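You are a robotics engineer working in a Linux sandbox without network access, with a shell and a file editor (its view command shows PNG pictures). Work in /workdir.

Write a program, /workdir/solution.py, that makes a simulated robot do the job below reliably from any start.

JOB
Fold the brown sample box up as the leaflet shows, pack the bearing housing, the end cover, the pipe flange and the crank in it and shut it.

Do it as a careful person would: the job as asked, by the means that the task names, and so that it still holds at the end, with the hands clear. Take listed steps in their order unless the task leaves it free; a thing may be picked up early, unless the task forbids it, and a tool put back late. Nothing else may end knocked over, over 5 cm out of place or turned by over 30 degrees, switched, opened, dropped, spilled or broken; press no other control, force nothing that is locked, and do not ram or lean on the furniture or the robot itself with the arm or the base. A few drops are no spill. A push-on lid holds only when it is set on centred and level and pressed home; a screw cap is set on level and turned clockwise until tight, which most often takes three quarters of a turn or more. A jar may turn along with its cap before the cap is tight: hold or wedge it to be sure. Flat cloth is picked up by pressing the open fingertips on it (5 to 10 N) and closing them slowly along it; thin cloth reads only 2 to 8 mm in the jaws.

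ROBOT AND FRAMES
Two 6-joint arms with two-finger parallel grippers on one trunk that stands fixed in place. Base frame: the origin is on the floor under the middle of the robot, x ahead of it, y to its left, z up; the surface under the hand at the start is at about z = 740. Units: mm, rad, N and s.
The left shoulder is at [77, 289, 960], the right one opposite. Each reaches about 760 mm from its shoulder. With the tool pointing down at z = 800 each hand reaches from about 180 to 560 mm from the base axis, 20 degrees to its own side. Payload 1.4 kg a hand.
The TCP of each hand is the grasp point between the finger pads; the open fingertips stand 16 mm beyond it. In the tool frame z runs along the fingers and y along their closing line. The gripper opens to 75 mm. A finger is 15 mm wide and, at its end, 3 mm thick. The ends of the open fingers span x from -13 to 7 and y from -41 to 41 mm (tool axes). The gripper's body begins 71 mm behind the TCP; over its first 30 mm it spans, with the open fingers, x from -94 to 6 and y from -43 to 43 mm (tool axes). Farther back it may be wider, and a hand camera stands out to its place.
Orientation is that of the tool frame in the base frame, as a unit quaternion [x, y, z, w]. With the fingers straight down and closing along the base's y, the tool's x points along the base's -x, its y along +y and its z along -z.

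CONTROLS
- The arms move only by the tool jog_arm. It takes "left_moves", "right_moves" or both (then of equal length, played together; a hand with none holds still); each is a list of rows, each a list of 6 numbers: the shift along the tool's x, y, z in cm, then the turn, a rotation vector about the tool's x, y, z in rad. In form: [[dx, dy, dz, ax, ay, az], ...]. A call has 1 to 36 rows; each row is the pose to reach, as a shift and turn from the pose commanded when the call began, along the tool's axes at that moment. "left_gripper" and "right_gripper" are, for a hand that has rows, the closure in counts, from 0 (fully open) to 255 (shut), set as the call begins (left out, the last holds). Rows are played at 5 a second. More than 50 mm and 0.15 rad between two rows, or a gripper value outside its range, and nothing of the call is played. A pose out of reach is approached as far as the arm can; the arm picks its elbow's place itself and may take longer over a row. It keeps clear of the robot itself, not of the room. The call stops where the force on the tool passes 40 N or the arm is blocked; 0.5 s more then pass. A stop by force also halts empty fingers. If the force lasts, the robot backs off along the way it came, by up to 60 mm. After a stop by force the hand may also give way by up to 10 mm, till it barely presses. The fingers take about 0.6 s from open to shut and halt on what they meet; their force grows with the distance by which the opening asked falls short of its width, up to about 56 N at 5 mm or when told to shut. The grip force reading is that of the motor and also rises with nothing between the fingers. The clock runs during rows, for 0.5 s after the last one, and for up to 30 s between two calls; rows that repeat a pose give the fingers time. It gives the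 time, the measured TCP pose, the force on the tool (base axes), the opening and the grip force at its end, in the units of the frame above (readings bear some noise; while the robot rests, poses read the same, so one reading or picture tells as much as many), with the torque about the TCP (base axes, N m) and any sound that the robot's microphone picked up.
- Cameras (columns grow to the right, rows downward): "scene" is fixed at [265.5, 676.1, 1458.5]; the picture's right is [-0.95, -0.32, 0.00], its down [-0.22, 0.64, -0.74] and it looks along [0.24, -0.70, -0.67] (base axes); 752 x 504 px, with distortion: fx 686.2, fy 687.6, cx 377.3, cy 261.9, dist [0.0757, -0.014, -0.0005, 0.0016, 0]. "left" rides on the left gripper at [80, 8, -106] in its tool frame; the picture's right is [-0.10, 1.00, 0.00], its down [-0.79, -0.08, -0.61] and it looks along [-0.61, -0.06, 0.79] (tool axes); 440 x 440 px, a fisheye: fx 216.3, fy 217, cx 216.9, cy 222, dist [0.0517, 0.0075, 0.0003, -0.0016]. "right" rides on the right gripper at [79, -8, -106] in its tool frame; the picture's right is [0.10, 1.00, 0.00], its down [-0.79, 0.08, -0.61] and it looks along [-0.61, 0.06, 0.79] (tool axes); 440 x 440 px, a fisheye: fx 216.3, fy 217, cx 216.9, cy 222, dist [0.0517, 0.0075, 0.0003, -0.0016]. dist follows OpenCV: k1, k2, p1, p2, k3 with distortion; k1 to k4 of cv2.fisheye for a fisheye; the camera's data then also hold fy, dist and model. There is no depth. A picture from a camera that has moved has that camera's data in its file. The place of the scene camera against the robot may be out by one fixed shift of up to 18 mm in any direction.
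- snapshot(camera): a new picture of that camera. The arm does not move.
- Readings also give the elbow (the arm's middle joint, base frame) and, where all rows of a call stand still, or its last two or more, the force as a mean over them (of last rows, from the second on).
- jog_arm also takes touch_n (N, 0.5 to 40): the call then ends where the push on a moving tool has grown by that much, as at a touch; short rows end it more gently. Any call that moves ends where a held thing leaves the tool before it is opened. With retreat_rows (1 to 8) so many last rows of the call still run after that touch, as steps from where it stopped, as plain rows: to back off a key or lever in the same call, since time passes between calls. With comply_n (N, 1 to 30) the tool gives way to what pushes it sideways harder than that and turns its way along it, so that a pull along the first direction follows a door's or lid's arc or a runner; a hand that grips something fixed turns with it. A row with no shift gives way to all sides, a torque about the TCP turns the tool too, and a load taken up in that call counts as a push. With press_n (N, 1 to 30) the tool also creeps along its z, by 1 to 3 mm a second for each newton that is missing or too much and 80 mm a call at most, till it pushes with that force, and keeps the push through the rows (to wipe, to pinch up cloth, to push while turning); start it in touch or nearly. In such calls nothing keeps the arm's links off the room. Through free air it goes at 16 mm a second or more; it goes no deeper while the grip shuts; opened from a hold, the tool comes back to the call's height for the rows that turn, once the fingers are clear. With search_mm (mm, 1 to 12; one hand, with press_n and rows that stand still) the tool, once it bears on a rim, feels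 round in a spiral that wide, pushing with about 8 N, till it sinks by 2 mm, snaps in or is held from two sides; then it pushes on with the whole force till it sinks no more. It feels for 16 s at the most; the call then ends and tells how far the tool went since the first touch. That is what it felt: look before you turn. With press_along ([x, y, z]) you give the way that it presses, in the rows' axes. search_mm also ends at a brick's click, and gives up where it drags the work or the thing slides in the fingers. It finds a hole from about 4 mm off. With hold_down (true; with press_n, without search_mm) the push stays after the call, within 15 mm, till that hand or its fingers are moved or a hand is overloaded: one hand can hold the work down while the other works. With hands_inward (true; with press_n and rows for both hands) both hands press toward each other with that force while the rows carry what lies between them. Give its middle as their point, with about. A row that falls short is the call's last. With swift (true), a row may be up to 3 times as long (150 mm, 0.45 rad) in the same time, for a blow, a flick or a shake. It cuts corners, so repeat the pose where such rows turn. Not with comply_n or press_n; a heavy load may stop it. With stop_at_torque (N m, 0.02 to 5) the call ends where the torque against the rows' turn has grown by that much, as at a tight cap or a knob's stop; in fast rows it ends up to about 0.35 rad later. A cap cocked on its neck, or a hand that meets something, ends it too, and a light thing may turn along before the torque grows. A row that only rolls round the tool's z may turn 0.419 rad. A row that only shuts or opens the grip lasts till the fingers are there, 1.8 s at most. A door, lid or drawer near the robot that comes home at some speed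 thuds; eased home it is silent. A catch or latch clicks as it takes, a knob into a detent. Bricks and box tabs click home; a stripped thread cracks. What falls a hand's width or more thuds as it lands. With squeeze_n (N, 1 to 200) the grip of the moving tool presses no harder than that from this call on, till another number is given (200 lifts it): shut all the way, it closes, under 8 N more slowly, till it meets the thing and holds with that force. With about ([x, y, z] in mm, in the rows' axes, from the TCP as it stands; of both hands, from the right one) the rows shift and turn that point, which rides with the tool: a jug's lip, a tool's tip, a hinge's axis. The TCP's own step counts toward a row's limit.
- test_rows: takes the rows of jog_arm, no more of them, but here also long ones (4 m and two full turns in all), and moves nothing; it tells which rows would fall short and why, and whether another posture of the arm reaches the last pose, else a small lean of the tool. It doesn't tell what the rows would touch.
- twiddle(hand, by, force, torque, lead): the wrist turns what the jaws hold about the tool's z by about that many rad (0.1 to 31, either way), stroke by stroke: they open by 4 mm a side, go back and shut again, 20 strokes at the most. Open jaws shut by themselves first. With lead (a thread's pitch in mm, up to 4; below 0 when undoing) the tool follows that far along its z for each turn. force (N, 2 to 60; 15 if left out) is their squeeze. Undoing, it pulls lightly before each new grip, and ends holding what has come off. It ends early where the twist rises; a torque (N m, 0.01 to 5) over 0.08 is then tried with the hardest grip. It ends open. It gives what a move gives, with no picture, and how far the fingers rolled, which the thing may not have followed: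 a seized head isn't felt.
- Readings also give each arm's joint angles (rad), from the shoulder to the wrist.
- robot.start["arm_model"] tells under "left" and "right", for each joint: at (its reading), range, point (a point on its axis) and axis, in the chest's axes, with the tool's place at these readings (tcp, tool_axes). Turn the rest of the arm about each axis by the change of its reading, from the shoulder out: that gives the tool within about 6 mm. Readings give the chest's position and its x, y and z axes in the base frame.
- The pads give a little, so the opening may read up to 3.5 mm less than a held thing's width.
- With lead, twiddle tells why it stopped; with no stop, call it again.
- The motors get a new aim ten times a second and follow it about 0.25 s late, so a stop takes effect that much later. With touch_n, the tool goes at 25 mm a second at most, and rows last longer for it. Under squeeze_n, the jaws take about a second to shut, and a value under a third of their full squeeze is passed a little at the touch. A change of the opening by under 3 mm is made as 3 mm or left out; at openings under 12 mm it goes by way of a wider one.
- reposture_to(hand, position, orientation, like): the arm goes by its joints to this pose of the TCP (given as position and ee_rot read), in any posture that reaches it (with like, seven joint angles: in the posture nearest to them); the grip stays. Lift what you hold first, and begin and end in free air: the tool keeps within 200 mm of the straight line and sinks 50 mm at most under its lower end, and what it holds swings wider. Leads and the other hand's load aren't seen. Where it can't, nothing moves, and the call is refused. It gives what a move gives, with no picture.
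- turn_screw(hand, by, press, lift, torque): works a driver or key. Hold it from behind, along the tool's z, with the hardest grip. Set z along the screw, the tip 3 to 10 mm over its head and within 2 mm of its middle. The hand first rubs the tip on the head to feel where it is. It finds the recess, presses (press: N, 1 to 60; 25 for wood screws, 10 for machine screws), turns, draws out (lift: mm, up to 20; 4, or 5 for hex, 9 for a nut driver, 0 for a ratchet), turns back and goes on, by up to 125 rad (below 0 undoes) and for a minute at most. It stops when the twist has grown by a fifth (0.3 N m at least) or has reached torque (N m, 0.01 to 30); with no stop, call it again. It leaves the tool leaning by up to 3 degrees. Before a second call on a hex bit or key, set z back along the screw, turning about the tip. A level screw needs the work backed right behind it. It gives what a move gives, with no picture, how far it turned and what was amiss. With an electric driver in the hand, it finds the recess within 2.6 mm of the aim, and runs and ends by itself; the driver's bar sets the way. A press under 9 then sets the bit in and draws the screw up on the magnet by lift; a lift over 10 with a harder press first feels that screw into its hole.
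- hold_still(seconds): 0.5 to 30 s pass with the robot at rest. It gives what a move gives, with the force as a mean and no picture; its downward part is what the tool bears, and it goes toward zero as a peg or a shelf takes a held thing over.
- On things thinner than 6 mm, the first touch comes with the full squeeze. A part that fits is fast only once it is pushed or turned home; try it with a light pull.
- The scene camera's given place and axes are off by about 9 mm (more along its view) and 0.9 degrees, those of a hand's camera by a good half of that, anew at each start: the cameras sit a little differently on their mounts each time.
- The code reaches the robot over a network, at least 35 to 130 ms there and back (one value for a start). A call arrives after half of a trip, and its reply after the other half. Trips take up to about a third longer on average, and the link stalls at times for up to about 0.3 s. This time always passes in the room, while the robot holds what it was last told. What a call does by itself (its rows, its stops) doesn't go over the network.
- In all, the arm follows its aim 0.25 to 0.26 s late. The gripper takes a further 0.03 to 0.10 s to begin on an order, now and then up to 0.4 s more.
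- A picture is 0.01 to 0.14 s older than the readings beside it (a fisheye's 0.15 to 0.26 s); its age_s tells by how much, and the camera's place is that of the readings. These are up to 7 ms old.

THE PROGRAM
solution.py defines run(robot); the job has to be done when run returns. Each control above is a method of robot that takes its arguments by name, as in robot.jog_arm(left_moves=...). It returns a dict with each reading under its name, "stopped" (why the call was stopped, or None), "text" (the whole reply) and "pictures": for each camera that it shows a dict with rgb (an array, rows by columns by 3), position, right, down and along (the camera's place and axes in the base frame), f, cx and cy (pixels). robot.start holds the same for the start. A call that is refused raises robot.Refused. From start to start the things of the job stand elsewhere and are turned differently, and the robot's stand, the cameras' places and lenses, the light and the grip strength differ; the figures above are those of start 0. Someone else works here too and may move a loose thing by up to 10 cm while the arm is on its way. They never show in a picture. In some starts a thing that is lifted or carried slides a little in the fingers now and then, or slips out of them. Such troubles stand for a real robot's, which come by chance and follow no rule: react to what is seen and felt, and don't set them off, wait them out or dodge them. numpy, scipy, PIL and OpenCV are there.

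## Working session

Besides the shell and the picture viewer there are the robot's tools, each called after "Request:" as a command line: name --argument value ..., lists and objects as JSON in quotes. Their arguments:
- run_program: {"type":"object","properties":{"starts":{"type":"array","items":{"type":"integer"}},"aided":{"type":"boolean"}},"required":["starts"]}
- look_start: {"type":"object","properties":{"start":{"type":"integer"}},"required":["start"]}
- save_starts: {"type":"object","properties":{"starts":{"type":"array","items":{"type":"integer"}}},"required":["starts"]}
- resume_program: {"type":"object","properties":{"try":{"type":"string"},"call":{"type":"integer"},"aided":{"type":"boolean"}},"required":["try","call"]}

Start 0 reads:
clock: 0.0
left_position: [315.3, 112.9, 951.6]
left_ee_rot: [0.0, 1.0, 0.003, 0.0]
left_contact_force: [-1.0, 0.6, -0.9]
left_moment: [-0.02, 0.0, -0.01]
left_gripper_width: 75.0
left_finger_force: 0.0
left_joint angles: [0.56, 0.314, 0.0, 1.573, 1.257, 1.574, 0.56]
left_elbow: [145.9, 246.2, 1211.1]
right_position: [334.7, -208.5, 951.9]
right_ee_rot: [0.001, 1.0, 0.002, -0.002]
right_contact_force: [0.2, -1.7, 0.1]
right_moment: [-0.02, 0.01, -0.02]
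right_gripper_width: 75.0
right_finger_force: 0.1
right_joint angles: [0.278, 0.234, 0.0, 1.676, 1.234, 1.566, 0.278]
right_elbow: [138.1, -277.9, 1216.9]
chest position: [0.2, -0.1, 959.9]
chest axes: [[1.0, -0.0004, 0.0], [0.0004, 1.0, 0.0], [0.0, 0.0, 1.0]]
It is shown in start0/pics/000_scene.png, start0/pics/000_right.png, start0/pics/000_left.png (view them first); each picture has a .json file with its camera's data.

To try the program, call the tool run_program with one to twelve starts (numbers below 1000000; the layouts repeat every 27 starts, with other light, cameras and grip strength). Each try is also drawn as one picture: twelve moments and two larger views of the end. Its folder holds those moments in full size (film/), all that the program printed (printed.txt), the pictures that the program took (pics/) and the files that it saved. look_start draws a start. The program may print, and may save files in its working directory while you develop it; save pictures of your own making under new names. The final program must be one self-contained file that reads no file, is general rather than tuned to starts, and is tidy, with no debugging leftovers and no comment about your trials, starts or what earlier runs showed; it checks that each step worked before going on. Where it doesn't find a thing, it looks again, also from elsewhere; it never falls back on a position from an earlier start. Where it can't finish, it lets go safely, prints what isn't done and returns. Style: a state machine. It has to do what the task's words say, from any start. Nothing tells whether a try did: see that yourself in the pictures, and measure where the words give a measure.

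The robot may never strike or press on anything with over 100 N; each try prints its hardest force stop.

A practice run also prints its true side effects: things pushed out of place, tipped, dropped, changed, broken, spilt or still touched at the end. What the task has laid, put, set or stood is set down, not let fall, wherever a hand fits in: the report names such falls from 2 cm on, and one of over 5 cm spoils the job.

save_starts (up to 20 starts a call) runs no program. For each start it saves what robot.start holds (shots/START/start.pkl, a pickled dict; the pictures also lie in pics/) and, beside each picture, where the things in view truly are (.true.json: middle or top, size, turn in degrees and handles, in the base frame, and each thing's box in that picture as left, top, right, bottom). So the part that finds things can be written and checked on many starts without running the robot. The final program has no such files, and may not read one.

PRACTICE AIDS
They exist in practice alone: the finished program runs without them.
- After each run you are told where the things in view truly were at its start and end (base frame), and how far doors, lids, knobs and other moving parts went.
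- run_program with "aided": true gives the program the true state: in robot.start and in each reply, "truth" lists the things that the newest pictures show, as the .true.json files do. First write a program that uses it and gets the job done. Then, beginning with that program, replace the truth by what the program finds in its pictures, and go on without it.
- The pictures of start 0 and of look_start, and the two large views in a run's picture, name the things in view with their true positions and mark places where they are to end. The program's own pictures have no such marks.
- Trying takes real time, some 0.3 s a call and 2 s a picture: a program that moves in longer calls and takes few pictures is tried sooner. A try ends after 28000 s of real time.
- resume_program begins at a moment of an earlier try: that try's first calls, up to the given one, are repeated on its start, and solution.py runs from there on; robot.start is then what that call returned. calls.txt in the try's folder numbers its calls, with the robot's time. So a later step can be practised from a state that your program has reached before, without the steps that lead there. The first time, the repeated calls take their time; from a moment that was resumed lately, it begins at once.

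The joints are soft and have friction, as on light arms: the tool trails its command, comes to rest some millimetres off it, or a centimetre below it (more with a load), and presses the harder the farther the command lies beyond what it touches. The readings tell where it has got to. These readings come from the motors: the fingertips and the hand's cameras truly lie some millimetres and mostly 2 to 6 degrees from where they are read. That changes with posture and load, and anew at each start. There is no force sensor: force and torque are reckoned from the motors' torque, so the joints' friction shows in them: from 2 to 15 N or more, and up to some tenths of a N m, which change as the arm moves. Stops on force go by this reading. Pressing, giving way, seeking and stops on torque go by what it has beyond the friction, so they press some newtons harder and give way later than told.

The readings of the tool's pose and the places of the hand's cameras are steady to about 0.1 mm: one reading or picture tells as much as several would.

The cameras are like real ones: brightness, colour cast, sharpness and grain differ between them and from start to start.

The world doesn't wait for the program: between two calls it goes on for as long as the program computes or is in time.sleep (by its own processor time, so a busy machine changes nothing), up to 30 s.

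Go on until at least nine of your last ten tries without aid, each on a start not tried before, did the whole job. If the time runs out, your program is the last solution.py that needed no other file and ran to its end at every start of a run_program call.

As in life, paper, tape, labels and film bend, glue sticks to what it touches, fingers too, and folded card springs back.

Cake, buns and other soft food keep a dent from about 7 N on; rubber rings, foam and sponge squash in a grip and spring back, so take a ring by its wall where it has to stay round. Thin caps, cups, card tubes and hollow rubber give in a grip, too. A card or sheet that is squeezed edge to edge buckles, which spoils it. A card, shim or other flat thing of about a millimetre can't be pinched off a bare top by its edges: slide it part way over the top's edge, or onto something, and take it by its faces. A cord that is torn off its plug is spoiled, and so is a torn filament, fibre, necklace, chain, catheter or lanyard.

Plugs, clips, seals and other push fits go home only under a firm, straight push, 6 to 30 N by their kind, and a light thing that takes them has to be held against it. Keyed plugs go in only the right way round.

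```bash
cd /workdir; ls -laR . | head -50; nproc; free -g; python3 -c "import cv2, scipy, numpy; print(cv2.__version__, scipy.__version__, numpy.__version__)"; cat start0/pics/*.json
```

```text
.:
total 16
drwxr-xr-x  4 agent agent 4096 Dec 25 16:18 .
drwxr-xr-x 22 root  root  4096 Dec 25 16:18 ..
drwxr-xr-x  2 agent agent 4096 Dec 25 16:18 pics
drwxr-xr-x  3 agent agent 4096 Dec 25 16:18 start0

./pics:
total 8
drwxr-xr-x 2 agent agent 4096 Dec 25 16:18 .
drwxr-xr-x 4 agent agent 4096 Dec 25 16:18 ..

./start0:
total 12
drwxr-xr-x 3 agent agent 4096 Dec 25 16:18 .
drwxr-xr-x 4 agent agent 4096 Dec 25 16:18 ..
drwxr-xr-x 2 agent agent 4096 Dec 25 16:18 pics

./start0/pics:
total 956
drwxr-xr-x 2 agent agent   4096 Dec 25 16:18 .
drwxr-xr-x 3 agent agent   4096 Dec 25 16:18 ..
-rw-r--r-- 1 agent agent    270 Jan  1  1970 000_left.json
-rw-r--r-- 1 agent agent 236360 Jan  1  1970 000_left.png
-rw-r--r-- 1 agent agent    272 Jan  1  1970 000_right.json
-rw-r--r-- 1 agent agent 257715 Jan  1  1970 000_right.png
-rw-r--r-- 1 agent agent    275 Jan  1  1970 000_scene.json
-rw-r--r-- 1 agent agent 459258 Jan  1  1970 000_scene.png
2
               total        used        free      shared  buff/cache   available
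Mem:               3           0           3           0           0           3
Swap:              0           0           0
4.12.0 1.16.1 2.3.5
{"position": [236.1, 119.7, 1058.2], "right": [0.0975, 0.9953, 0.0045], "down": [0.788, -0.0799, 0.6105], "along": [0.608, -0.0561, -0.792], "f": 216.3, "cx": 216.9, "cy": 222.0, "fy": 217.0, "dist": [0.0517, 0.0075, 0.0003, -0.0016], "model": "fisheye", "age_s": 0.222}{"position": [255.2, -217.2, 1057.6], "right": [-0.0955, 0.9954, 0.0037], "down": [0.7902, 0.0736, 0.6084], "along": [0.6053, 0.061, -0.7936], "f": 216.3, "cx": 216.9, "cy": 222.0, "fy": 217.0, "dist": [0.0517, 0.0075, 0.0003, -0.0016], "model": "fisheye", "age_s": 0.201}{"position": [265.5, 676.1, 1458.5], "right": [-0.9473, -0.3203, 0.0], "down": [-0.2157, 0.6381, -0.7391], "along": [0.2367, -0.7002, -0.6736], "f": 686.2, "cx": 377.3, "cy": 261.9, "fy": 687.6, "dist": [0.0757, -0.014, -0.0005, 0.0016, 0], "model": "radial", "age_s": 0.068}
```

View /workdir/start0/pics/000_scene.png

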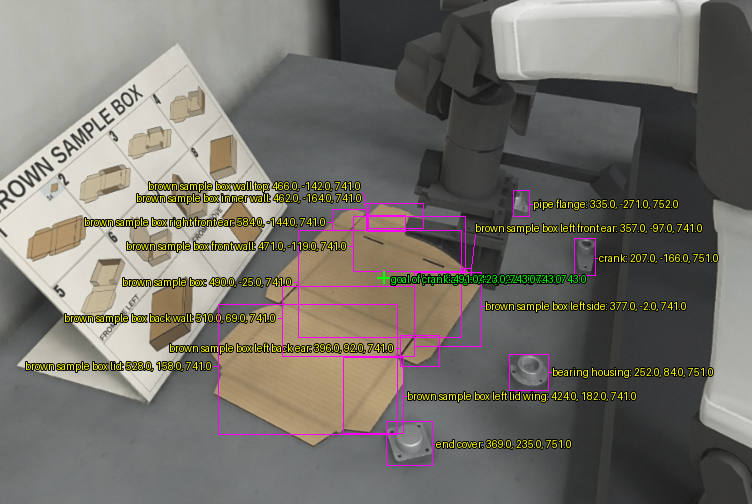

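View /workdir/start0/pics/000_right.png

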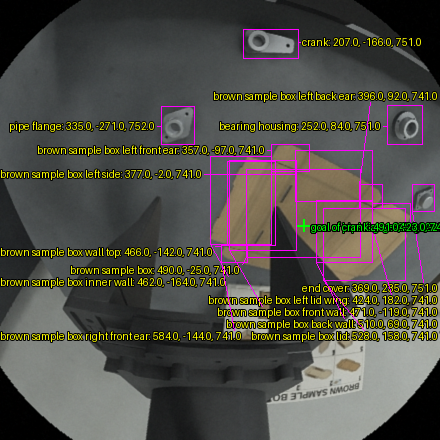

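View /workdir/start0/pics/000_left.png

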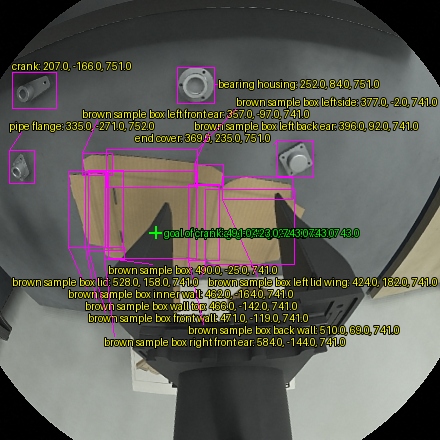

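Request:
save_starts --starts '[0,1,2,3,4,5,6,7,8,9,10,11,12,13,14,15,16,17,18,19]'

```text
shots/0: start.pkl, pics/000_scene.true.json, pics/000_right.true.json, pics/000_left.true.json
shots/1: start.pkl, pics/000_scene.true.json, pics/000_right.true.json, pics/000_left.true.json
shots/2: start.pkl, pics/000_scene.true.json, pics/000_right.true.json, pics/000_left.true.json
shots/3: start.pkl, pics/000_scene.true.json, pics/000_right.true.json, pics/000_left.true.json
shots/4: start.pkl, pics/000_scene.true.json, pics/000_right.true.json, pics/000_left.true.json
shots/5: start.pkl, pics/000_scene.true.json, pics/000_right.true.json, pics/000_left.true.json
shots/6: start.pkl, pics/000_scene.true.json, pics/000_right.true.json, pics/000_left.true.json
shots/7: start.pkl, pics/000_scene.true.json, pics/000_right.true.json, pics/000_left.true.json
shots/8: start.pkl, pics/000_scene.true.json, pics/000_right.true.json, pics/000_left.true.json
shots/9: start.pkl, pics/000_scene.true.json, pics/000_right.true.json, pics/000_left.true.json
shots/10: start.pkl, pics/000_scene.true.json, pics/000_right.true.json, pics/000_left.true.json
shots/11: start.pkl, pics/000_scene.true.json, pics/000_right.true.json, pics/000_left.true.json
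shots/12: start.pkl, pics/000_scene.true.json, pics/000_right.true.json, pics/000_left.true.json
shots/13: start.pkl, pics/000_scene.true.json, pics/000_right.true.json, pics/000_left.true.json
shots/14: start.pkl, pics/000_scene.true.json, pics/000_right.true.json, pics/000_left.true.json
shots/15: start.pkl, pics/000_scene.true.json, pics/000_right.true.json, pics/000_left.true.json
shots/16: start.pkl, pics/000_scene.true.json, pics/000_right.true.json, pics/000_left.true.json
shots/17: start.pkl, pics/000_scene.true.json, pics/000_right.true.json, pics/000_left.true.json
shots/18: start.pkl, pics/000_scene.true.json, pics/000_right.true.json, pics/000_left.true.json
shots/19: start.pkl, pics/000_scene.true.json, pics/000_right.true.json, pics/000_left.true.json
```

Request:
save_starts --starts '[20,21,22,23,24,25,26,27,28,29]'

```text
shots/20: start.pkl, pics/000_scene.true.json, pics/000_right.true.json, pics/000_left.true.json
shots/21: start.pkl, pics/000_scene.true.json, pics/000_right.true.json, pics/000_left.true.json
shots/22: start.pkl, pics/000_scene.true.json, pics/000_right.true.json, pics/000_left.true.json
shots/23: start.pkl, pics/000_scene.true.json, pics/000_right.true.json, pics/000_left.true.json
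shots/24: start.pkl, pics/000_scene.true.json, pics/000_right.true.json, pics/000_left.true.json
shots/25: start.pkl, pics/000_scene.true.json, pics/000_right.true.json, pics/000_left.true.json
shots/26: start.pkl, pics/000_scene.true.json, pics/000_right.true.json, pics/000_left.true.json
shots/27: start.pkl, pics/000_scene.true.json, pics/000_right.true.json, pics/000_left.true.json
shots/28: start.pkl, pics/000_scene.true.json, pics/000_right.true.json, pics/000_left.true.json
shots/29: start.pkl, pics/000_scene.true.json, pics/000_right.true.json, pics/000_left.true.json
```

```bash
cd /workdir; ls shots/0 shots/0/pics; python3 -c "
import json,pickle
for c in ['scene','left']:
    d=json.load(open(f'shots/0/pics/000_{c}.true.json'))
    print(type(d))
    for t in (d if isinstance(d,list) else d.items()): print(t)
s=pickle.load(open('shots/0/start.pkl','rb'))
for k,v in s.items():
    if k!='pictures': print(k,':',v)
for c,p in s['pictures'].items():
    print(c,{k:(v if k!='rgb' else v.shape) for k,v in p.items()})
"; pip list 2>/dev/null
```

```text
shots/0:
pics
start.pkl

shots/0/pics:
000_left.json
000_left.png
000_left.true.json
000_right.json
000_right.png
000_right.true.json
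000_scene.json
000_scene.png
000_scene.true.json
<class 'dict'>
('time_s', 0.0)
('things', [{'name': 'brown sample box', 'centre': [490.0, -25.0, 741.0], 'size': [193.0, 153.0, 3.0], 'yaw': -12.0, 'tilt': 0, 'foot_top_z': [740.0, 743.0], 'box': [298, 230, 461, 337]}, {'name': 'bearing housing', 'centre': [252.0, 84.0, 751.0], 'size': [48.0, 48.0, 23.0], 'yaw': -4.0, 'tilt': 0, 'foot_top_z': [740.0, 763.0], 'box': [509, 354, 548, 390]}, {'name': 'brown sample box inside', 'top': [491.0, -23.0, 743.0], 'size': [166.0, 116.0], 'yaw': -12.0}, {'name': 'end cover', 'centre': [369.0, 235.0, 751.0], 'size': [45.0, 45.0, 22.0], 'yaw': -147.0, 'tilt': 0, 'foot_top_z': [740.0, 762.0], 'box': [386, 421, 432, 465]}, {'name': 'pipe flange', 'centre': [335.0, -271.0, 752.0], 'size': [65.0, 43.0, 24.0], 'yaw': 144.0, 'tilt': 0, 'foot_top_z': [740.0, 764.0], 'box': [513, 190, 529, 216]}, {'name': 'crank', 'centre': [207.0, -166.0, 751.0], 'size': [63.0, 30.0, 23.0], 'yaw': 96.0, 'tilt': 0, 'foot_top_z': [740.0, 763.0], 'box': [574, 238, 595, 275]}, {'name': 'brown sample box left back ear', 'centre': [396.0, 92.0, 741.0], 'handles': [[407.0, 106.0, 741.0]], 'moves': 'turns', 'axis': [0.98, -0.2, 0.0], 'pivot': [391.0, 70.0, 741.0], 'now': 0.0, 'shut_open': [90.0, 0.0], 'box': [400, 335, 439, 366]}, {'name': 'brown sample box left front ear', 'centre': [357.0, -97.0, 741.0], 'handles': [[362.0, -117.0, 741.0]], 'moves': 'turns', 'axis': [-0.98, 0.2, 0.0], 'pivot': [361.0, -73.0, 741.0], 'now': 0.0, 'shut_open': [90.0, 0.0], 'box': [462, 268, 471, 276]}, {'name': 'brown sample box left side', 'centre': [377.0, -2.0, 741.0], 'moves': 'turns', 'axis': [0.2, 0.98, 0.0], 'pivot': [396.0, -6.0, 741.0], 'now': 0.0, 'shut_open': [90.0, 0.0], 'box': [414, 272, 481, 346]}, {'name': 'brown sample box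 left lid wing', 'centre': [424.0, 182.0, 741.0], 'handles': [[418.0, 192.0, 741.0]], 'moves': 'turns', 'axis': [0.2, 0.98, 0.0], 'pivot': [438.0, 177.0, 741.0], 'now': 0.0, 'shut_open': [90.0, 0.0], 'box': [343, 357, 403, 433]}, {'name': 'brown sample box inner wall', 'centre': [462.0, -164.0, 741.0], 'handles': [[460.0, -175.0, 741.0]], 'moves': 'turns', 'axis': [-0.98, 0.2, 0.0], 'pivot': [466.0, -145.0, 741.0], 'now': 0.0, 'shut_open': [90.0, 0.0], 'box': [368, 203, 423, 228]}, {'name': 'brown sample box wall top', 'centre': [466.0, -142.0, 741.0], 'moves': 'turns', 'axis': [-0.98, 0.2, 0.0], 'pivot': [467.0, -138.0, 741.0], 'now': 0.0, 'shut_open': [90.0, 0.0], 'box': [367, 215, 405, 231]}, {'name': 'brown sample box front wall', 'centre': [471.0, -119.0, 741.0], 'moves': 'turns', 'axis': [-0.98, 0.2, 0.0], 'pivot': [475.0, -100.0, 741.0], 'now': -0.0, 'shut_open': [90.0, 0.0], 'box': [353, 216, 465, 271]}, {'name': 'brown sample box back wall', 'centre': [510.0, 69.0, 741.0], 'moves': 'turns', 'axis': [0.98, -0.2, 0.0], 'pivot': [506.0, 50.0, 741.0], 'now': -0.0, 'shut_open': [90.0, 0.0], 'box': [282, 286, 414, 356]}, {'name': 'brown sample box lid', 'centre': [528.0, 158.0, 741.0], 'moves': 'turns', 'axis': [0.98, -0.2, 0.0], 'pivot': [514.0, 88.0, 741.0], 'now': 0.0, 'shut_open': [90.0, 0.0], 'box': [218, 304, 397, 434]}, {'name': 'brown sample box right front ear', 'centre': [584.0, -144.0, 741.0], 'handles': [[577.0, -161.0, 741.0]], 'moves': 'turns', 'axis': [-0.98, 0.2, 0.0], 'pivot': [590.0, -120.0, 741.0], 'now': 0.0, 'shut_open': [90.0, 0.0], 'box': [332, 209, 366, 230]}])
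<class 'dict'>
('time_s', 0.0)
('things', [{'name': 'brown sample box', 'centre': [490.0, -25.0, 741.0], 'size': [193.0, 153.0, 3.0], 'yaw': -12.0, 'tilt': 0, 'foot_top_z': [740.0, 743.0], 'box': [108, 171, 196, 258]}, {'name': 'bearing housing', 'centre': [252.0, 84.0, 751.0], 'size': [48.0, 48.0, 23.0], 'yaw': -4.0, 'tilt': 0, 'foot_top_z': [740.0, 763.0], 'box': [177, 67, 214, 103]}, {'name': 'brown sample box inside', 'top': [491.0, -23.0, 743.0], 'size': [166.0, 116.0], 'yaw': -12.0}, {'name': 'end cover', 'centre': [369.0, 235.0, 751.0], 'size': [45.0, 45.0, 22.0], 'yaw': -147.0, 'tilt': 0, 'foot_top_z': [740.0, 762.0], 'box': [277, 140, 313, 177]}, {'name': 'pipe flange', 'centre': [335.0, -271.0, 752.0], 'size': [65.0, 43.0, 24.0], 'yaw': 144.0, 'tilt': 0, 'foot_top_z': [740.0, 764.0], 'box': [9, 150, 34, 183]}, {'name': 'crank', 'centre': [207.0, -166.0, 751.0], 'size': [63.0, 30.0, 23.0], 'yaw': 96.0, 'tilt': 0, 'foot_top_z': [740.0, 763.0], 'box': [12, 72, 56, 108]}, {'name': 'brown sample box left back ear', 'centre': [396.0, 92.0, 741.0], 'handles': [[407.0, 106.0, 741.0]], 'moves': 'turns', 'axis': [0.98, -0.2, 0.0], 'pivot': [391.0, 70.0, 741.0], 'now': 0.0, 'shut_open': [90.0, 0.0], 'box': [194, 164, 223, 185]}, {'name': 'brown sample box left front ear', 'centre': [357.0, -97.0, 741.0], 'handles': [[362.0, -117.0, 741.0]], 'moves': 'turns', 'axis': [-0.98, 0.2, 0.0], 'pivot': [361.0, -73.0, 741.0], 'now': 0.0, 'shut_open': [90.0, 0.0], 'box': [82, 153, 112, 175]}, {'name': 'brown sample box left side', 'centre': [377.0, -2.0, 741.0], 'moves': 'turns', 'axis': [0.2, 0.98, 0.0], 'pivot': [396.0, -6.0, 741.0], 'now': 0.0, 'shut_open': [90.0, 0.0], 'box': [106, 149, 197, 187]}, {'name': 'brown sample box left lid wing', 'centre': [424.0, 182.0, 741.0], 'handles':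 [[418.0, 192.0, 741.0]], 'moves': 'turns', 'axis': [0.2, 0.98, 0.0], 'pivot': [438.0, 177.0, 741.0], 'now': 0.0, 'shut_open': [90.0, 0.0], 'box': [222, 176, 292, 199]}, {'name': 'brown sample box inner wall', 'centre': [462.0, -164.0, 741.0], 'handles': [[460.0, -175.0, 741.0]], 'moves': 'turns', 'axis': [-0.98, 0.2, 0.0], 'pivot': [466.0, -145.0, 741.0], 'now': 0.0, 'shut_open': [90.0, 0.0], 'box': [68, 171, 105, 247]}, {'name': 'brown sample box wall top', 'centre': [466.0, -142.0, 741.0], 'moves': 'turns', 'axis': [-0.98, 0.2, 0.0], 'pivot': [467.0, -138.0, 741.0], 'now': 0.0, 'shut_open': [90.0, 0.0], 'box': [85, 172, 107, 247]}, {'name': 'brown sample box front wall', 'centre': [471.0, -119.0, 741.0], 'moves': 'turns', 'axis': [-0.98, 0.2, 0.0], 'pivot': [475.0, -100.0, 741.0], 'now': -0.0, 'shut_open': [90.0, 0.0], 'box': [88, 170, 123, 250]}, {'name': 'brown sample box back wall', 'centre': [510.0, 69.0, 741.0], 'moves': 'turns', 'axis': [0.98, -0.2, 0.0], 'pivot': [506.0, 50.0, 741.0], 'now': -0.0, 'shut_open': [90.0, 0.0], 'box': [188, 184, 219, 260]}, {'name': 'brown sample box lid', 'centre': [528.0, 158.0, 741.0], 'moves': 'turns', 'axis': [0.98, -0.2, 0.0], 'pivot': [514.0, 88.0, 741.0], 'now': 0.0, 'shut_open': [90.0, 0.0], 'box': [205, 189, 294, 264]}, {'name': 'brown sample box right front ear', 'centre': [584.0, -144.0, 741.0], 'handles': [[577.0, -161.0, 741.0]], 'moves': 'turns', 'axis': [-0.98, 0.2, 0.0], 'pivot': [590.0, -120.0, 741.0], 'now': 0.0, 'shut_open': [90.0, 0.0], 'box': [104, 247, 124, 259]}])
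stopped : None
text : clock: 0.0
left_position: [315.3, 112.9, 951.6]
left_ee_rot: [0.0, 1.0, 0.003, 0.0]
left_contact_force: [-1.0, 0.6, -0.9]
left_moment: [-0.02, 0.0, -0.01]
left_gripper_width: 75.0
left_finger_force: 0.0
left_joint angles: [0.56, 0.314, 0.0, 1.573, 1.257, 1.574, 0.56]
left_elbow: [145.9, 246.2, 1211.1]
right_position: [334.7, -208.5, 951.9]
right_ee_rot: [0.001, 1.0, 0.002, -0.002]
right_contact_force: [0.2, -1.7, 0.1]
right_moment: [-0.02, 0.01, -0.02]
right_gripper_width: 75.0
right_finger_force: 0.1
right_joint angles: [0.278, 0.234, 0.0, 1.676, 1.234, 1.566, 0.278]
right_elbow: [138.1, -277.9, 1216.9]
chest position: [0.2, -0.1, 959.9]
chest axes: [[1.0, -0.0004, 0.0], [0.0004, 1.0, 0.0], [0.0, 0.0, 1.0]]
clock : 0.0
left_position : [315.3, 112.9, 951.6]
left_ee_rot : [0.0, 1.0, 0.003, 0.0]
left_contact_force : [-1.0, 0.6, -0.9]
left_moment : [-0.02, 0.0, -0.01]
left_gripper_width : 75.0
left_finger_force : 0.0
left_joint angles : [0.56, 0.314, 0.0, 1.573, 1.257, 1.574, 0.56]
left_elbow : [145.9, 246.2, 1211.1]
right_position : [334.7, -208.5, 951.9]
right_ee_rot : [0.001, 1.0, 0.002, -0.002]
right_contact_force : [0.2, -1.7, 0.1]
right_moment : [-0.02, 0.01, -0.02]
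right_gripper_width : 75.0
right_finger_force : 0.1
right_joint angles : [0.278, 0.234, 0.0, 1.676, 1.234, 1.566, 0.278]
right_elbow : [138.1, -277.9, 1216.9]
chest position : [0.2, -0.1, 959.9]
chest axes : [[1.0, -0.0004, 0.0], [0.0004, 1.0, 0.0], [0.0, 0.0, 1.0]]
arm_model : {'left': {'at': [0.56008, 0.31451, 0.0, 1.57219, 1.25734, 1.57516, 0.56077], 'range': [[-2.58309, 3.01942], [-1.53589, 2.05949], [0.0, 0.0], [0.03491, 3.05433], [-1.53589, 1.53589], [0.03491, 3.10669], [-2.05949, 2.05949]], 'point': [[60.0, 300.0, -40.9], [76.9, 289.4, 0.0], [76.9, 289.4, 0.0], [146.1, 246.0, 251.1], [359.2, 112.3, 232.0], [392.5, 91.5, 157.9], [359.1, 112.6, 122.7]], 'axis': [[0.0, 0.0, -1.0], [0.5313, 0.8472, 0.0], [0.0, 0.0, 0.0], [0.5313, 0.8472, 0.0], [0.5313, 0.8472, 0.0], [0.8472, -0.5313, -0.0024], [-0.0003, -0.005, 1.0]], 'slides': [False, False, False, False, False, False, False], 'tcp': [315.1, 113.2, -8.3], 'tool_axes': [[-1.0, -0.0007, -0.0003], [-0.0007, 1.0, 0.005], [0.0003, 0.005, -1.0]]}, 'right': {'at': [0.27733, 0.2344, 0.0, 1.67482, 1.23465, 1.56626, 0.27838], 'range': [[-2.58309, 3.01942], [-1.53589, 2.05949], [0.0, 0.0], [0.03491, 3.05433], [-1.53589, 1.53589], [0.03491, 3.10669], [-2.05949, 2.05949]], 'point': [[60.0, -300.0, -40.9], [79.2, -294.5, 0.0], [79.2, -294.5, 0.0], [138.2, -277.7, 256.8], [379.6, -209.0, 232.0], [417.5, -198.2, 157.9], [379.4, -208.9, 122.7]], 'axis': [[0.0, 0.0, 1.0], [-0.2738, 0.9618, 0.0], [0.0, 0.0, 0.0], [-0.2738, 0.9618, 0.0], [-0.2738, 0.9618, 0.0], [-0.9618, -0.2738, 0.0023], [-0.0034, 0.0037, -1.0]], 'slides': [False, False, False, False, False, False, False], 'tcp': [334.9, -208.4, -8.1], 'tool_axes': [[-1.0, 0.001, 0.0034], [0.0011, 1.0, 0.0037], [-0.0034, 0.0037, -1.0]]}}
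scene {'position': array([ 265.5,  676.1, 1458.5]), 'right': array([-0.9473, -0.3203,  0.    ]), 'down': array([-0.2157,  0.6381, -0.7391]), 'along': array([ 0.2367, -0.7002, -0.6736]), 'f': 686.2, 'cx': 377.3, 'cy': 261.9, 'fy': 687.6, 'dist': array([ 0.0757, -0.014 , -0.0005,  0.0016,  0.    ]), 'model': 'radial', 'age_s': 0.068, 'rgb': (504, 752, 3)}
right {'position': array([ 255.2, -217.2, 1057.6]), 'right': array([-0.0955,  0.9954,  0.0037]), 'down': array([0.7902, 0.0736, 0.6084]), 'along': array([ 0.6053,  0.061 , -0.7936]), 'f': 216.3, 'cx': 216.9, 'cy': 222.0, 'fy': 217.0, 'dist': array([ 0.0517,  0.0075,  0.0003, -0.0016]), 'model': 'fisheye', 'age_s': 0.201, 'rgb': (440, 440, 3)}
left {'position': array([ 236.1,  119.7, 1058.2]), 'right': array([0.0975, 0.9953, 0.0045]), 'down': array([ 0.788 , -0.0799,  0.6105]), 'along': array([ 0.608 , -0.0561, -0.792 ]), 'f': 216.3, 'cx': 216.9, 'cy': 222.0, 'fy': 217.0, 'dist': array([ 0.0517,  0.0075,  0.0003, -0.0016]), 'model': 'fisheye', 'age_s': 0.222, 'rgb': (440, 440, 3)}
```

View /workdir/shots/0/pics/000_scene.png

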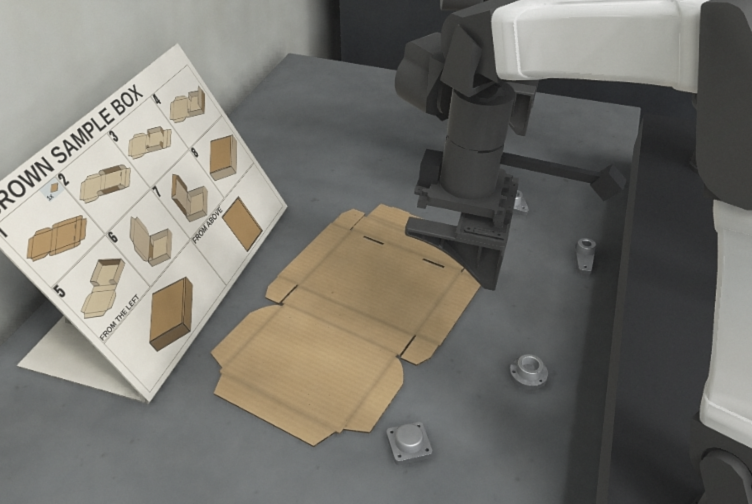

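```bash
cd /workdir; mkdir -p v; cat > mont.py <<'E'
import sys,cv2,numpy as np
def mont(files,cols,scale,out,labels=None):
    ims=[cv2.imread(f) if isinstance(f,str) else f for f in files]
    ims=[cv2.resize(i,None,fx=scale,fy=scale,interpolation=cv2.INTER_AREA if scale<1 else cv2.INTER_CUBIC) for i in ims]
    h=max(i.shape[0] for i in ims);w=max(i.shape[1] for i in ims)
    rows=(len(ims)+cols-1)//cols
    M=np.zeros((rows*h,cols*w,3),np.uint8)
    for k,i in enumerate(ims):
        r,c=divmod(k,cols); M[r*h:r*h+i.shape[0],c*w:c*w+i.shape[1]]=i
        if labels: cv2.putText(M,str(labels[k]),(c*w+4,r*h+16),0,0.55,(0,255,255),2)
    cv2.imwrite(out,M)
E
python3 -c "
from mont import *
mont([f'shots/{i}/pics/000_scene.png' for i in range(0,15)],4,0.62,'v/m1.png',list(range(15)))
mont([f'shots/{i}/pics/000_scene.png' for i in range(15,30)],4,0.62,'v/m2.png',list(range(15,30)))
import json,pickle
for i in range(30):
    T={}
    for c in ['scene','left','right']:
        for t in json.load(open(f'shots/{i}/pics/000_{c}.true.json'))['things']: T[t['name']]=t
    b=T['brown sample box']
    s=pickle.load(open(f'shots/{i}/start.pkl','rb'))
    print(i,b['centre'],b['size'],b['yaw'],T['brown sample box inside']['size'],[ (T[n]['centre'][:2],T[n]['yaw']) if n in T else None for n in ['bearing housing','end cover','pipe flange','crank']],[n for n in T if not n.startswith('brown') and n not in ['bearing housing','end cover','pipe flange','crank']])
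"
```

```text
0 [490.0, -25.0, 741.0] [193.0, 153.0, 3.0] -12.0 [166.0, 116.0] [([252.0, 84.0], -4.0), ([369.0, 235.0], -147.0), ([335.0, -271.0], 144.0), ([207.0, -166.0], 96.0)] []
1 [361.0, -174.0, 741.0] [193.0, 153.0, 3.0] -20.0 [166.0, 116.0] [([337.0, 145.0], -132.0), ([230.0, 170.0], 13.0), ([299.0, -516.0], 79.0), ([315.0, -405.0], -72.0)] []
2 [379.0, -55.0, 741.0] [193.0, 153.0, 3.0] -94.0 [166.0, 116.0] [([506.0, 171.0], 130.0), ([377.0, 226.0], -162.0), ([398.0, -441.0], 98.0), ([301.0, -272.0], -31.0)] []
3 [411.0, -25.0, 741.0] [193.0, 153.0, 3.0] -83.0 [166.0, 116.0] [([277.0, 190.0], -87.0), ([433.0, 278.0], 3.0), ([459.0, -294.0], -11.0), ([296.0, -242.0], 163.0)] []
4 [488.0, -46.0, 741.0] [193.0, 153.0, 3.0] -24.0 [166.0, 116.0] [([601.0, 327.0], 164.0), ([389.0, 234.0], -32.0), ([494.0, -272.0], 156.0), ([348.0, -251.0], 153.0)] []
5 [319.0, -66.0, 741.0] [193.0, 153.0, 3.0] -91.0 [166.0, 116.0] [([402.0, 181.0], -33.0), ([466.0, 354.0], -11.0), ([337.0, -258.0], -80.0), ([380.0, -385.0], 5.0)] []
6 [494.0, -42.0, 741.0] [193.0, 153.0, 3.0] 58.0 [166.0, 116.0] [([423.0, 214.0], -45.0), ([437.0, 361.0], 125.0), ([375.0, -327.0], 67.0), ([406.0, -221.0], -59.0)] []
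7 [342.0, -35.0, 741.0] [193.0, 153.0, 3.0] -104.0 [166.0, 116.0] [([593.0, 227.0], 125.0), ([269.0, 206.0], 107.0), ([220.0, -342.0], 50.0), ([363.0, -294.0], 55.0)] []
8 [366.0, -108.0, 741.0] [193.0, 153.0, 3.0] -91.0 [166.0, 116.0] [([260.0, 151.0], -144.0), ([489.0, 113.0], 166.0), ([400.0, -328.0], 39.0), ([310.0, -371.0], 99.0)] []
9 [519.0, -143.0, 741.0] [193.0, 153.0, 3.0] 63.0 [166.0, 116.0] [([528.0, 96.0], -105.0), ([243.0, 183.0], -83.0), ([277.0, -331.0], 126.0), ([427.0, -418.0], -31.0)] []
10 [296.0, 13.0, 741.0] [193.0, 153.0, 3.0] -103.0 [166.0, 116.0] [([321.0, 202.0], 97.0), ([512.0, 142.0], -148.0), ([265.0, -215.0], 106.0), ([358.0, -235.0], -43.0)] []
11 [524.0, -36.0, 741.0] [193.0, 153.0, 3.0] 128.0 [166.0, 116.0] [([364.0, 204.0], -173.0), ([513.0, 250.0], 153.0), ([360.0, -320.0], 70.0), ([618.0, -213.0], 160.0)] []
12 [539.0, 55.0, 741.0] [193.0, 153.0, 3.0] 56.0 [166.0, 116.0] [([465.0, 368.0], 136.0), ([345.0, 333.0], -97.0), ([482.0, -257.0], 127.0), ([324.0, -82.0], -153.0)] []
13 [493.0, 14.0, 741.0] [193.0, 153.0, 3.0] 89.0 [166.0, 116.0] [([345.0, 174.0], 175.0), ([538.0, 283.0], -173.0), ([482.0, -321.0], -158.0), ([614.0, -226.0], 138.0)] []
14 [368.0, -121.0, 741.0] [193.0, 153.0, 3.0] -108.0 [166.0, 116.0] [([354.0, 124.0], 59.0), ([488.0, 80.0], 165.0), ([597.0, -440.0], 127.0), ([278.0, -387.0], 156.0)] []
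15 [459.0, -69.0, 741.0] [193.0, 153.0, 3.0] 64.0 [166.0, 116.0] [([374.0, 330.0], 133.0), ([423.0, 205.0], 180.0), ([293.0, -164.0], 79.0), ([281.0, -342.0], 33.0)] []
16 [458.0, -85.0, 741.0] [193.0, 153.0, 3.0] -67.0 [166.0, 116.0] [([591.0, 312.0], -77.0), ([510.0, 140.0], -38.0), ([391.0, -357.0], 22.0), ([682.0, -233.0], 72.0)] []
17 [446.0, -44.0, 741.0] [193.0, 153.0, 3.0] 68.0 [166.0, 116.0] [([418.0, 219.0], 69.0), ([547.0, 192.0], -63.0), ([363.0, -366.0], -72.0), ([261.0, -276.0], -73.0)] []
18 [402.0, 18.0, 741.0] [193.0, 153.0, 3.0] -117.0 [166.0, 116.0] [([307.0, 214.0], -41.0), ([432.0, 205.0], -115.0), ([426.0, -309.0], 89.0), ([392.0, -198.0], 109.0)] []
19 [493.0, 70.0, 741.0] [193.0, 153.0, 3.0] 107.0 [166.0, 116.0] [([381.0, 284.0], 63.0), ([469.0, 319.0], 131.0), ([379.0, -179.0], 53.0), ([350.0, -295.0], 82.0)] []
20 [368.0, 31.0, 741.0] [193.0, 153.0, 3.0] -109.0 [166.0, 116.0] [([400.0, 444.0], -66.0), ([363.0, 265.0], -45.0), ([350.0, -287.0], 80.0), ([337.0, -190.0], -83.0)] []
21 [527.0, -146.0, 741.0] [193.0, 153.0, 3.0] 122.0 [166.0, 116.0] [([401.0, 129.0], 118.0), ([587.0, 265.0], 166.0), ([469.0, -418.0], -66.0), ([598.0, -340.0], -16.0)] []
22 [431.0, 56.0, 741.0] [193.0, 153.0, 3.0] -108.0 [166.0, 116.0] [([539.0, 367.0], -101.0), ([563.0, 268.0], 31.0), ([408.0, -223.0], 100.0), ([574.0, -220.0], 112.0)] []
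23 [334.0, -22.0, 741.0] [193.0, 153.0, 3.0] -91.0 [166.0, 116.0] [([300.0, 261.0], -20.0), ([441.0, 185.0], 140.0), ([388.0, -258.0], -59.0), ([497.0, -321.0], -59.0)] []
24 [413.0, 43.0, 741.0] [193.0, 153.0, 3.0] -75.0 [166.0, 116.0] [([394.0, 227.0], 140.0), ([267.0, 293.0], -158.0), ([278.0, -162.0], -170.0), ([594.0, -78.0], 15.0)] []
25 [359.0, 62.0, 741.0] [193.0, 153.0, 3.0] -77.0 [166.0, 116.0] [([333.0, 283.0], 58.0), ([379.0, 364.0], -147.0), ([500.0, -123.0], -165.0), ([309.0, -141.0], -23.0)] []
26 [412.0, -19.0, 741.0] [193.0, 153.0, 3.0] -68.0 [166.0, 116.0] [([304.0, 283.0], -23.0), ([240.0, 164.0], -10.0), ([532.0, -262.0], -23.0), ([315.0, -392.0], -53.0)] []
27 [490.0, -25.0, 741.0] [193.0, 153.0, 3.0] -12.0 [166.0, 116.0] [([252.0, 84.0], -4.0), ([369.0, 235.0], -147.0), ([335.0, -271.0], 144.0), ([207.0, -166.0], 96.0)] []
28 [361.0, -174.0, 741.0] [193.0, 153.0, 3.0] -20.0 [166.0, 116.0] [([337.0, 145.0], -132.0), ([231.0, 170.0], 13.0), ([298.0, -516.0], 79.0), ([315.0, -405.0], -72.0)] []
29 [379.0, -55.0, 741.0] [193.0, 153.0, 3.0] -94.0 [166.0, 116.0] [([506.0, 171.0], 130.0), ([377.0, 226.0], -162.0), ([398.0, -441.0], 98.0), ([301.0, -272.0], -31.0)] []
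```

View /workdir/v/m1.png

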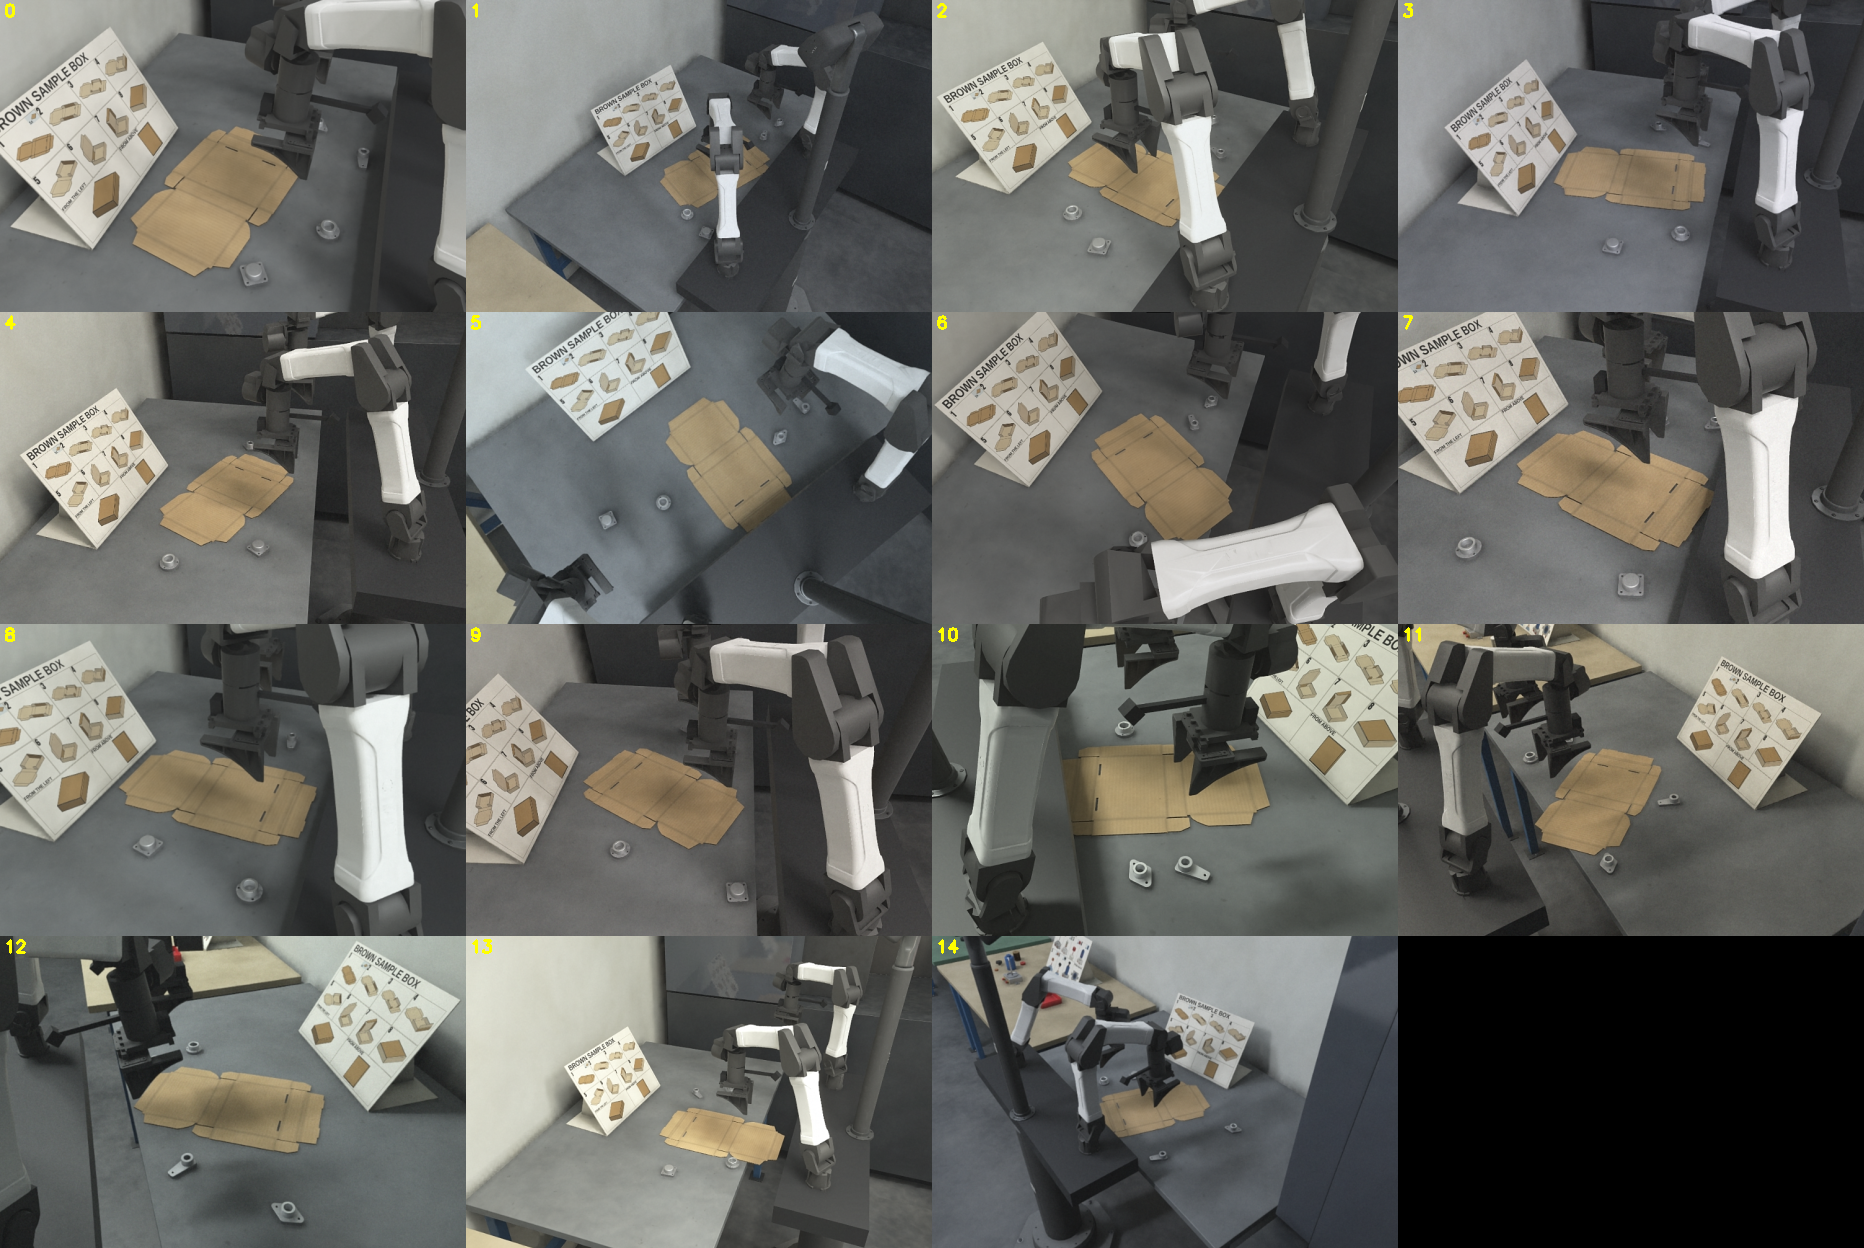

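View /workdir/v/m2.png

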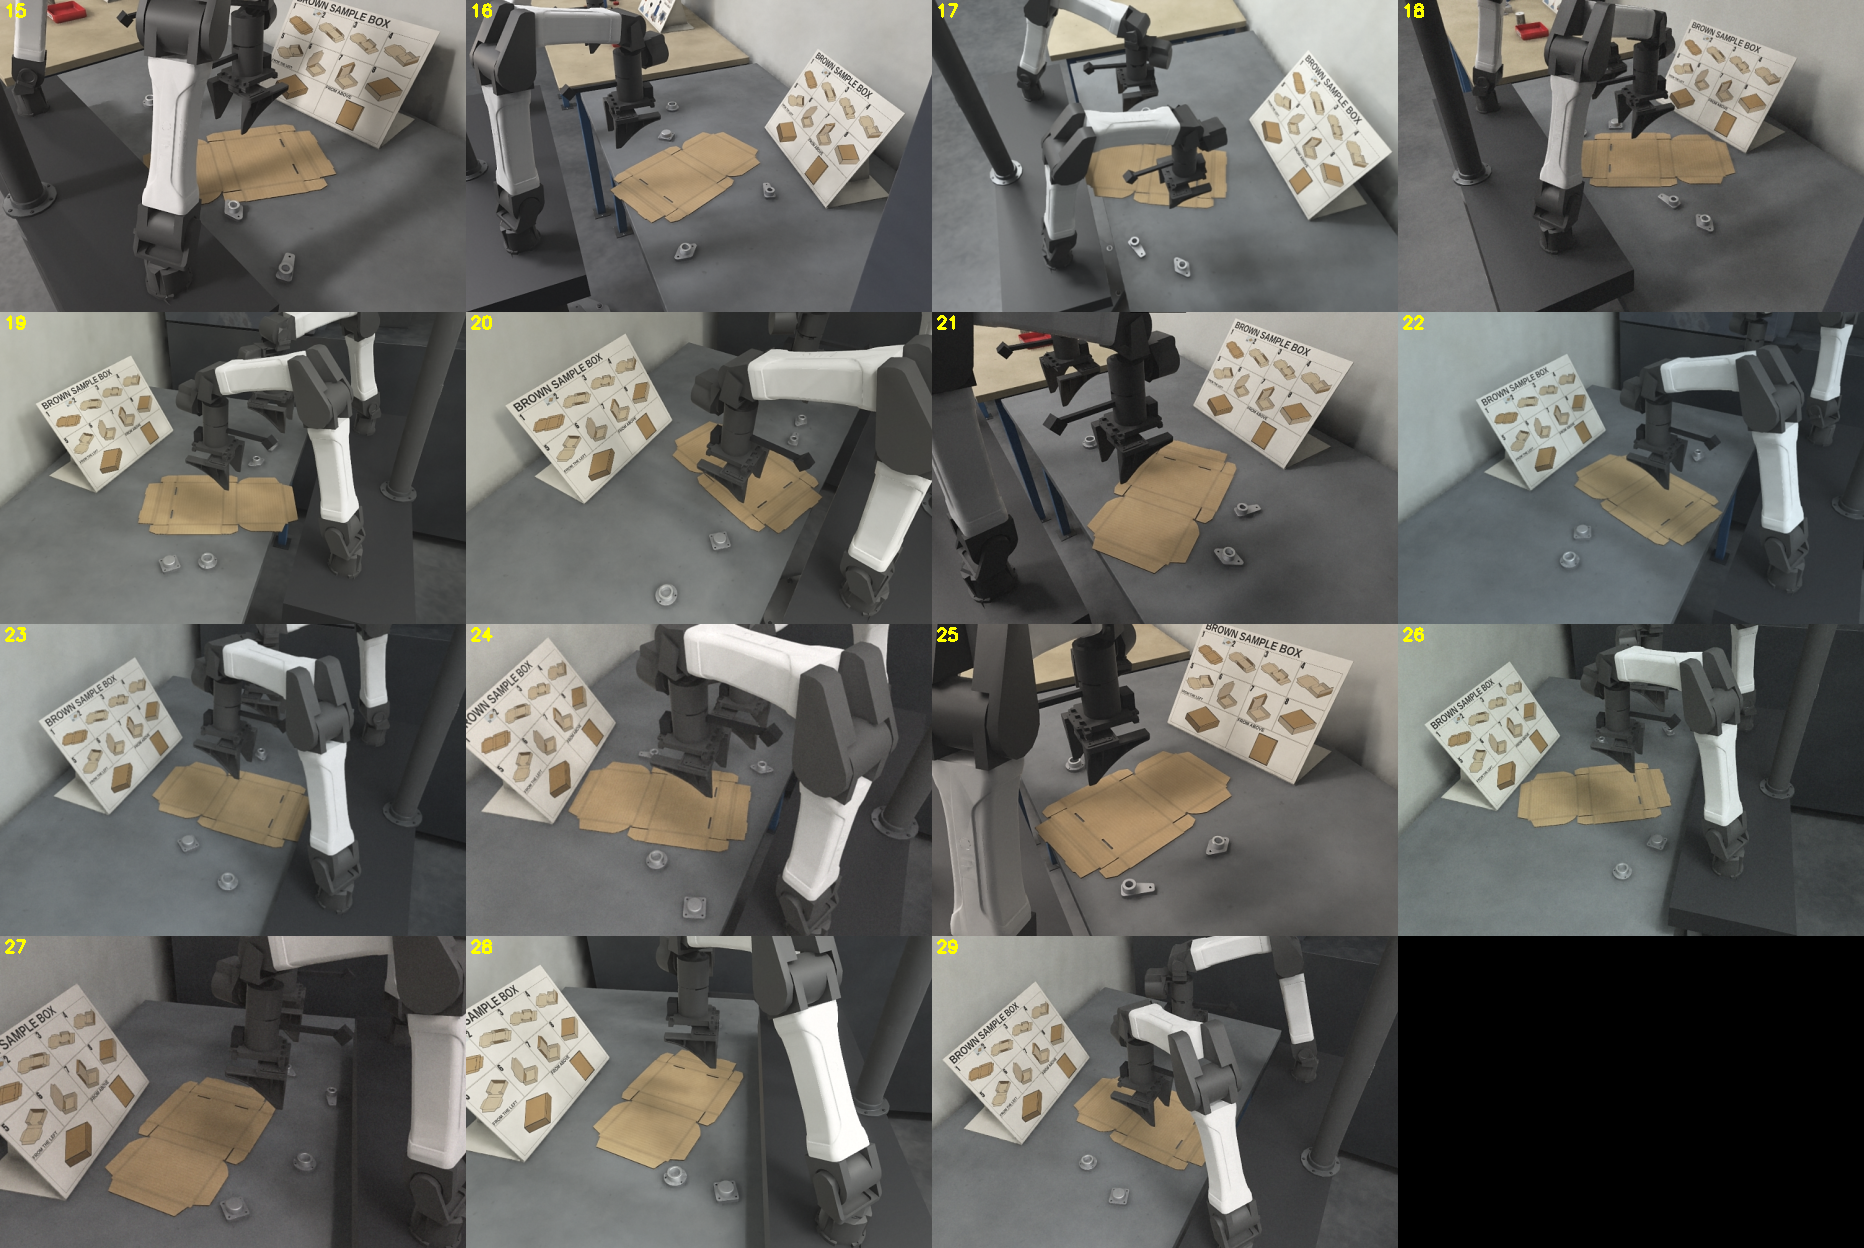

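```bash
cd /workdir; python3 -c "
import cv2
a=cv2.imread('shots/25/pics/000_scene.png')[0:270,360:700]
cv2.imwrite('v/a.png',cv2.resize(a,None,fx=4,fy=4,interpolation=cv2.INTER_CUBIC))
a=cv2.imread('shots/0/pics/000_scene.png')[30:460,0:500]
cv2.imwrite('v/b.png',cv2.resize(a,None,fx=3,fy=3,interpolation=cv2.INTER_CUBIC))
"
```

```text
(no output)
```

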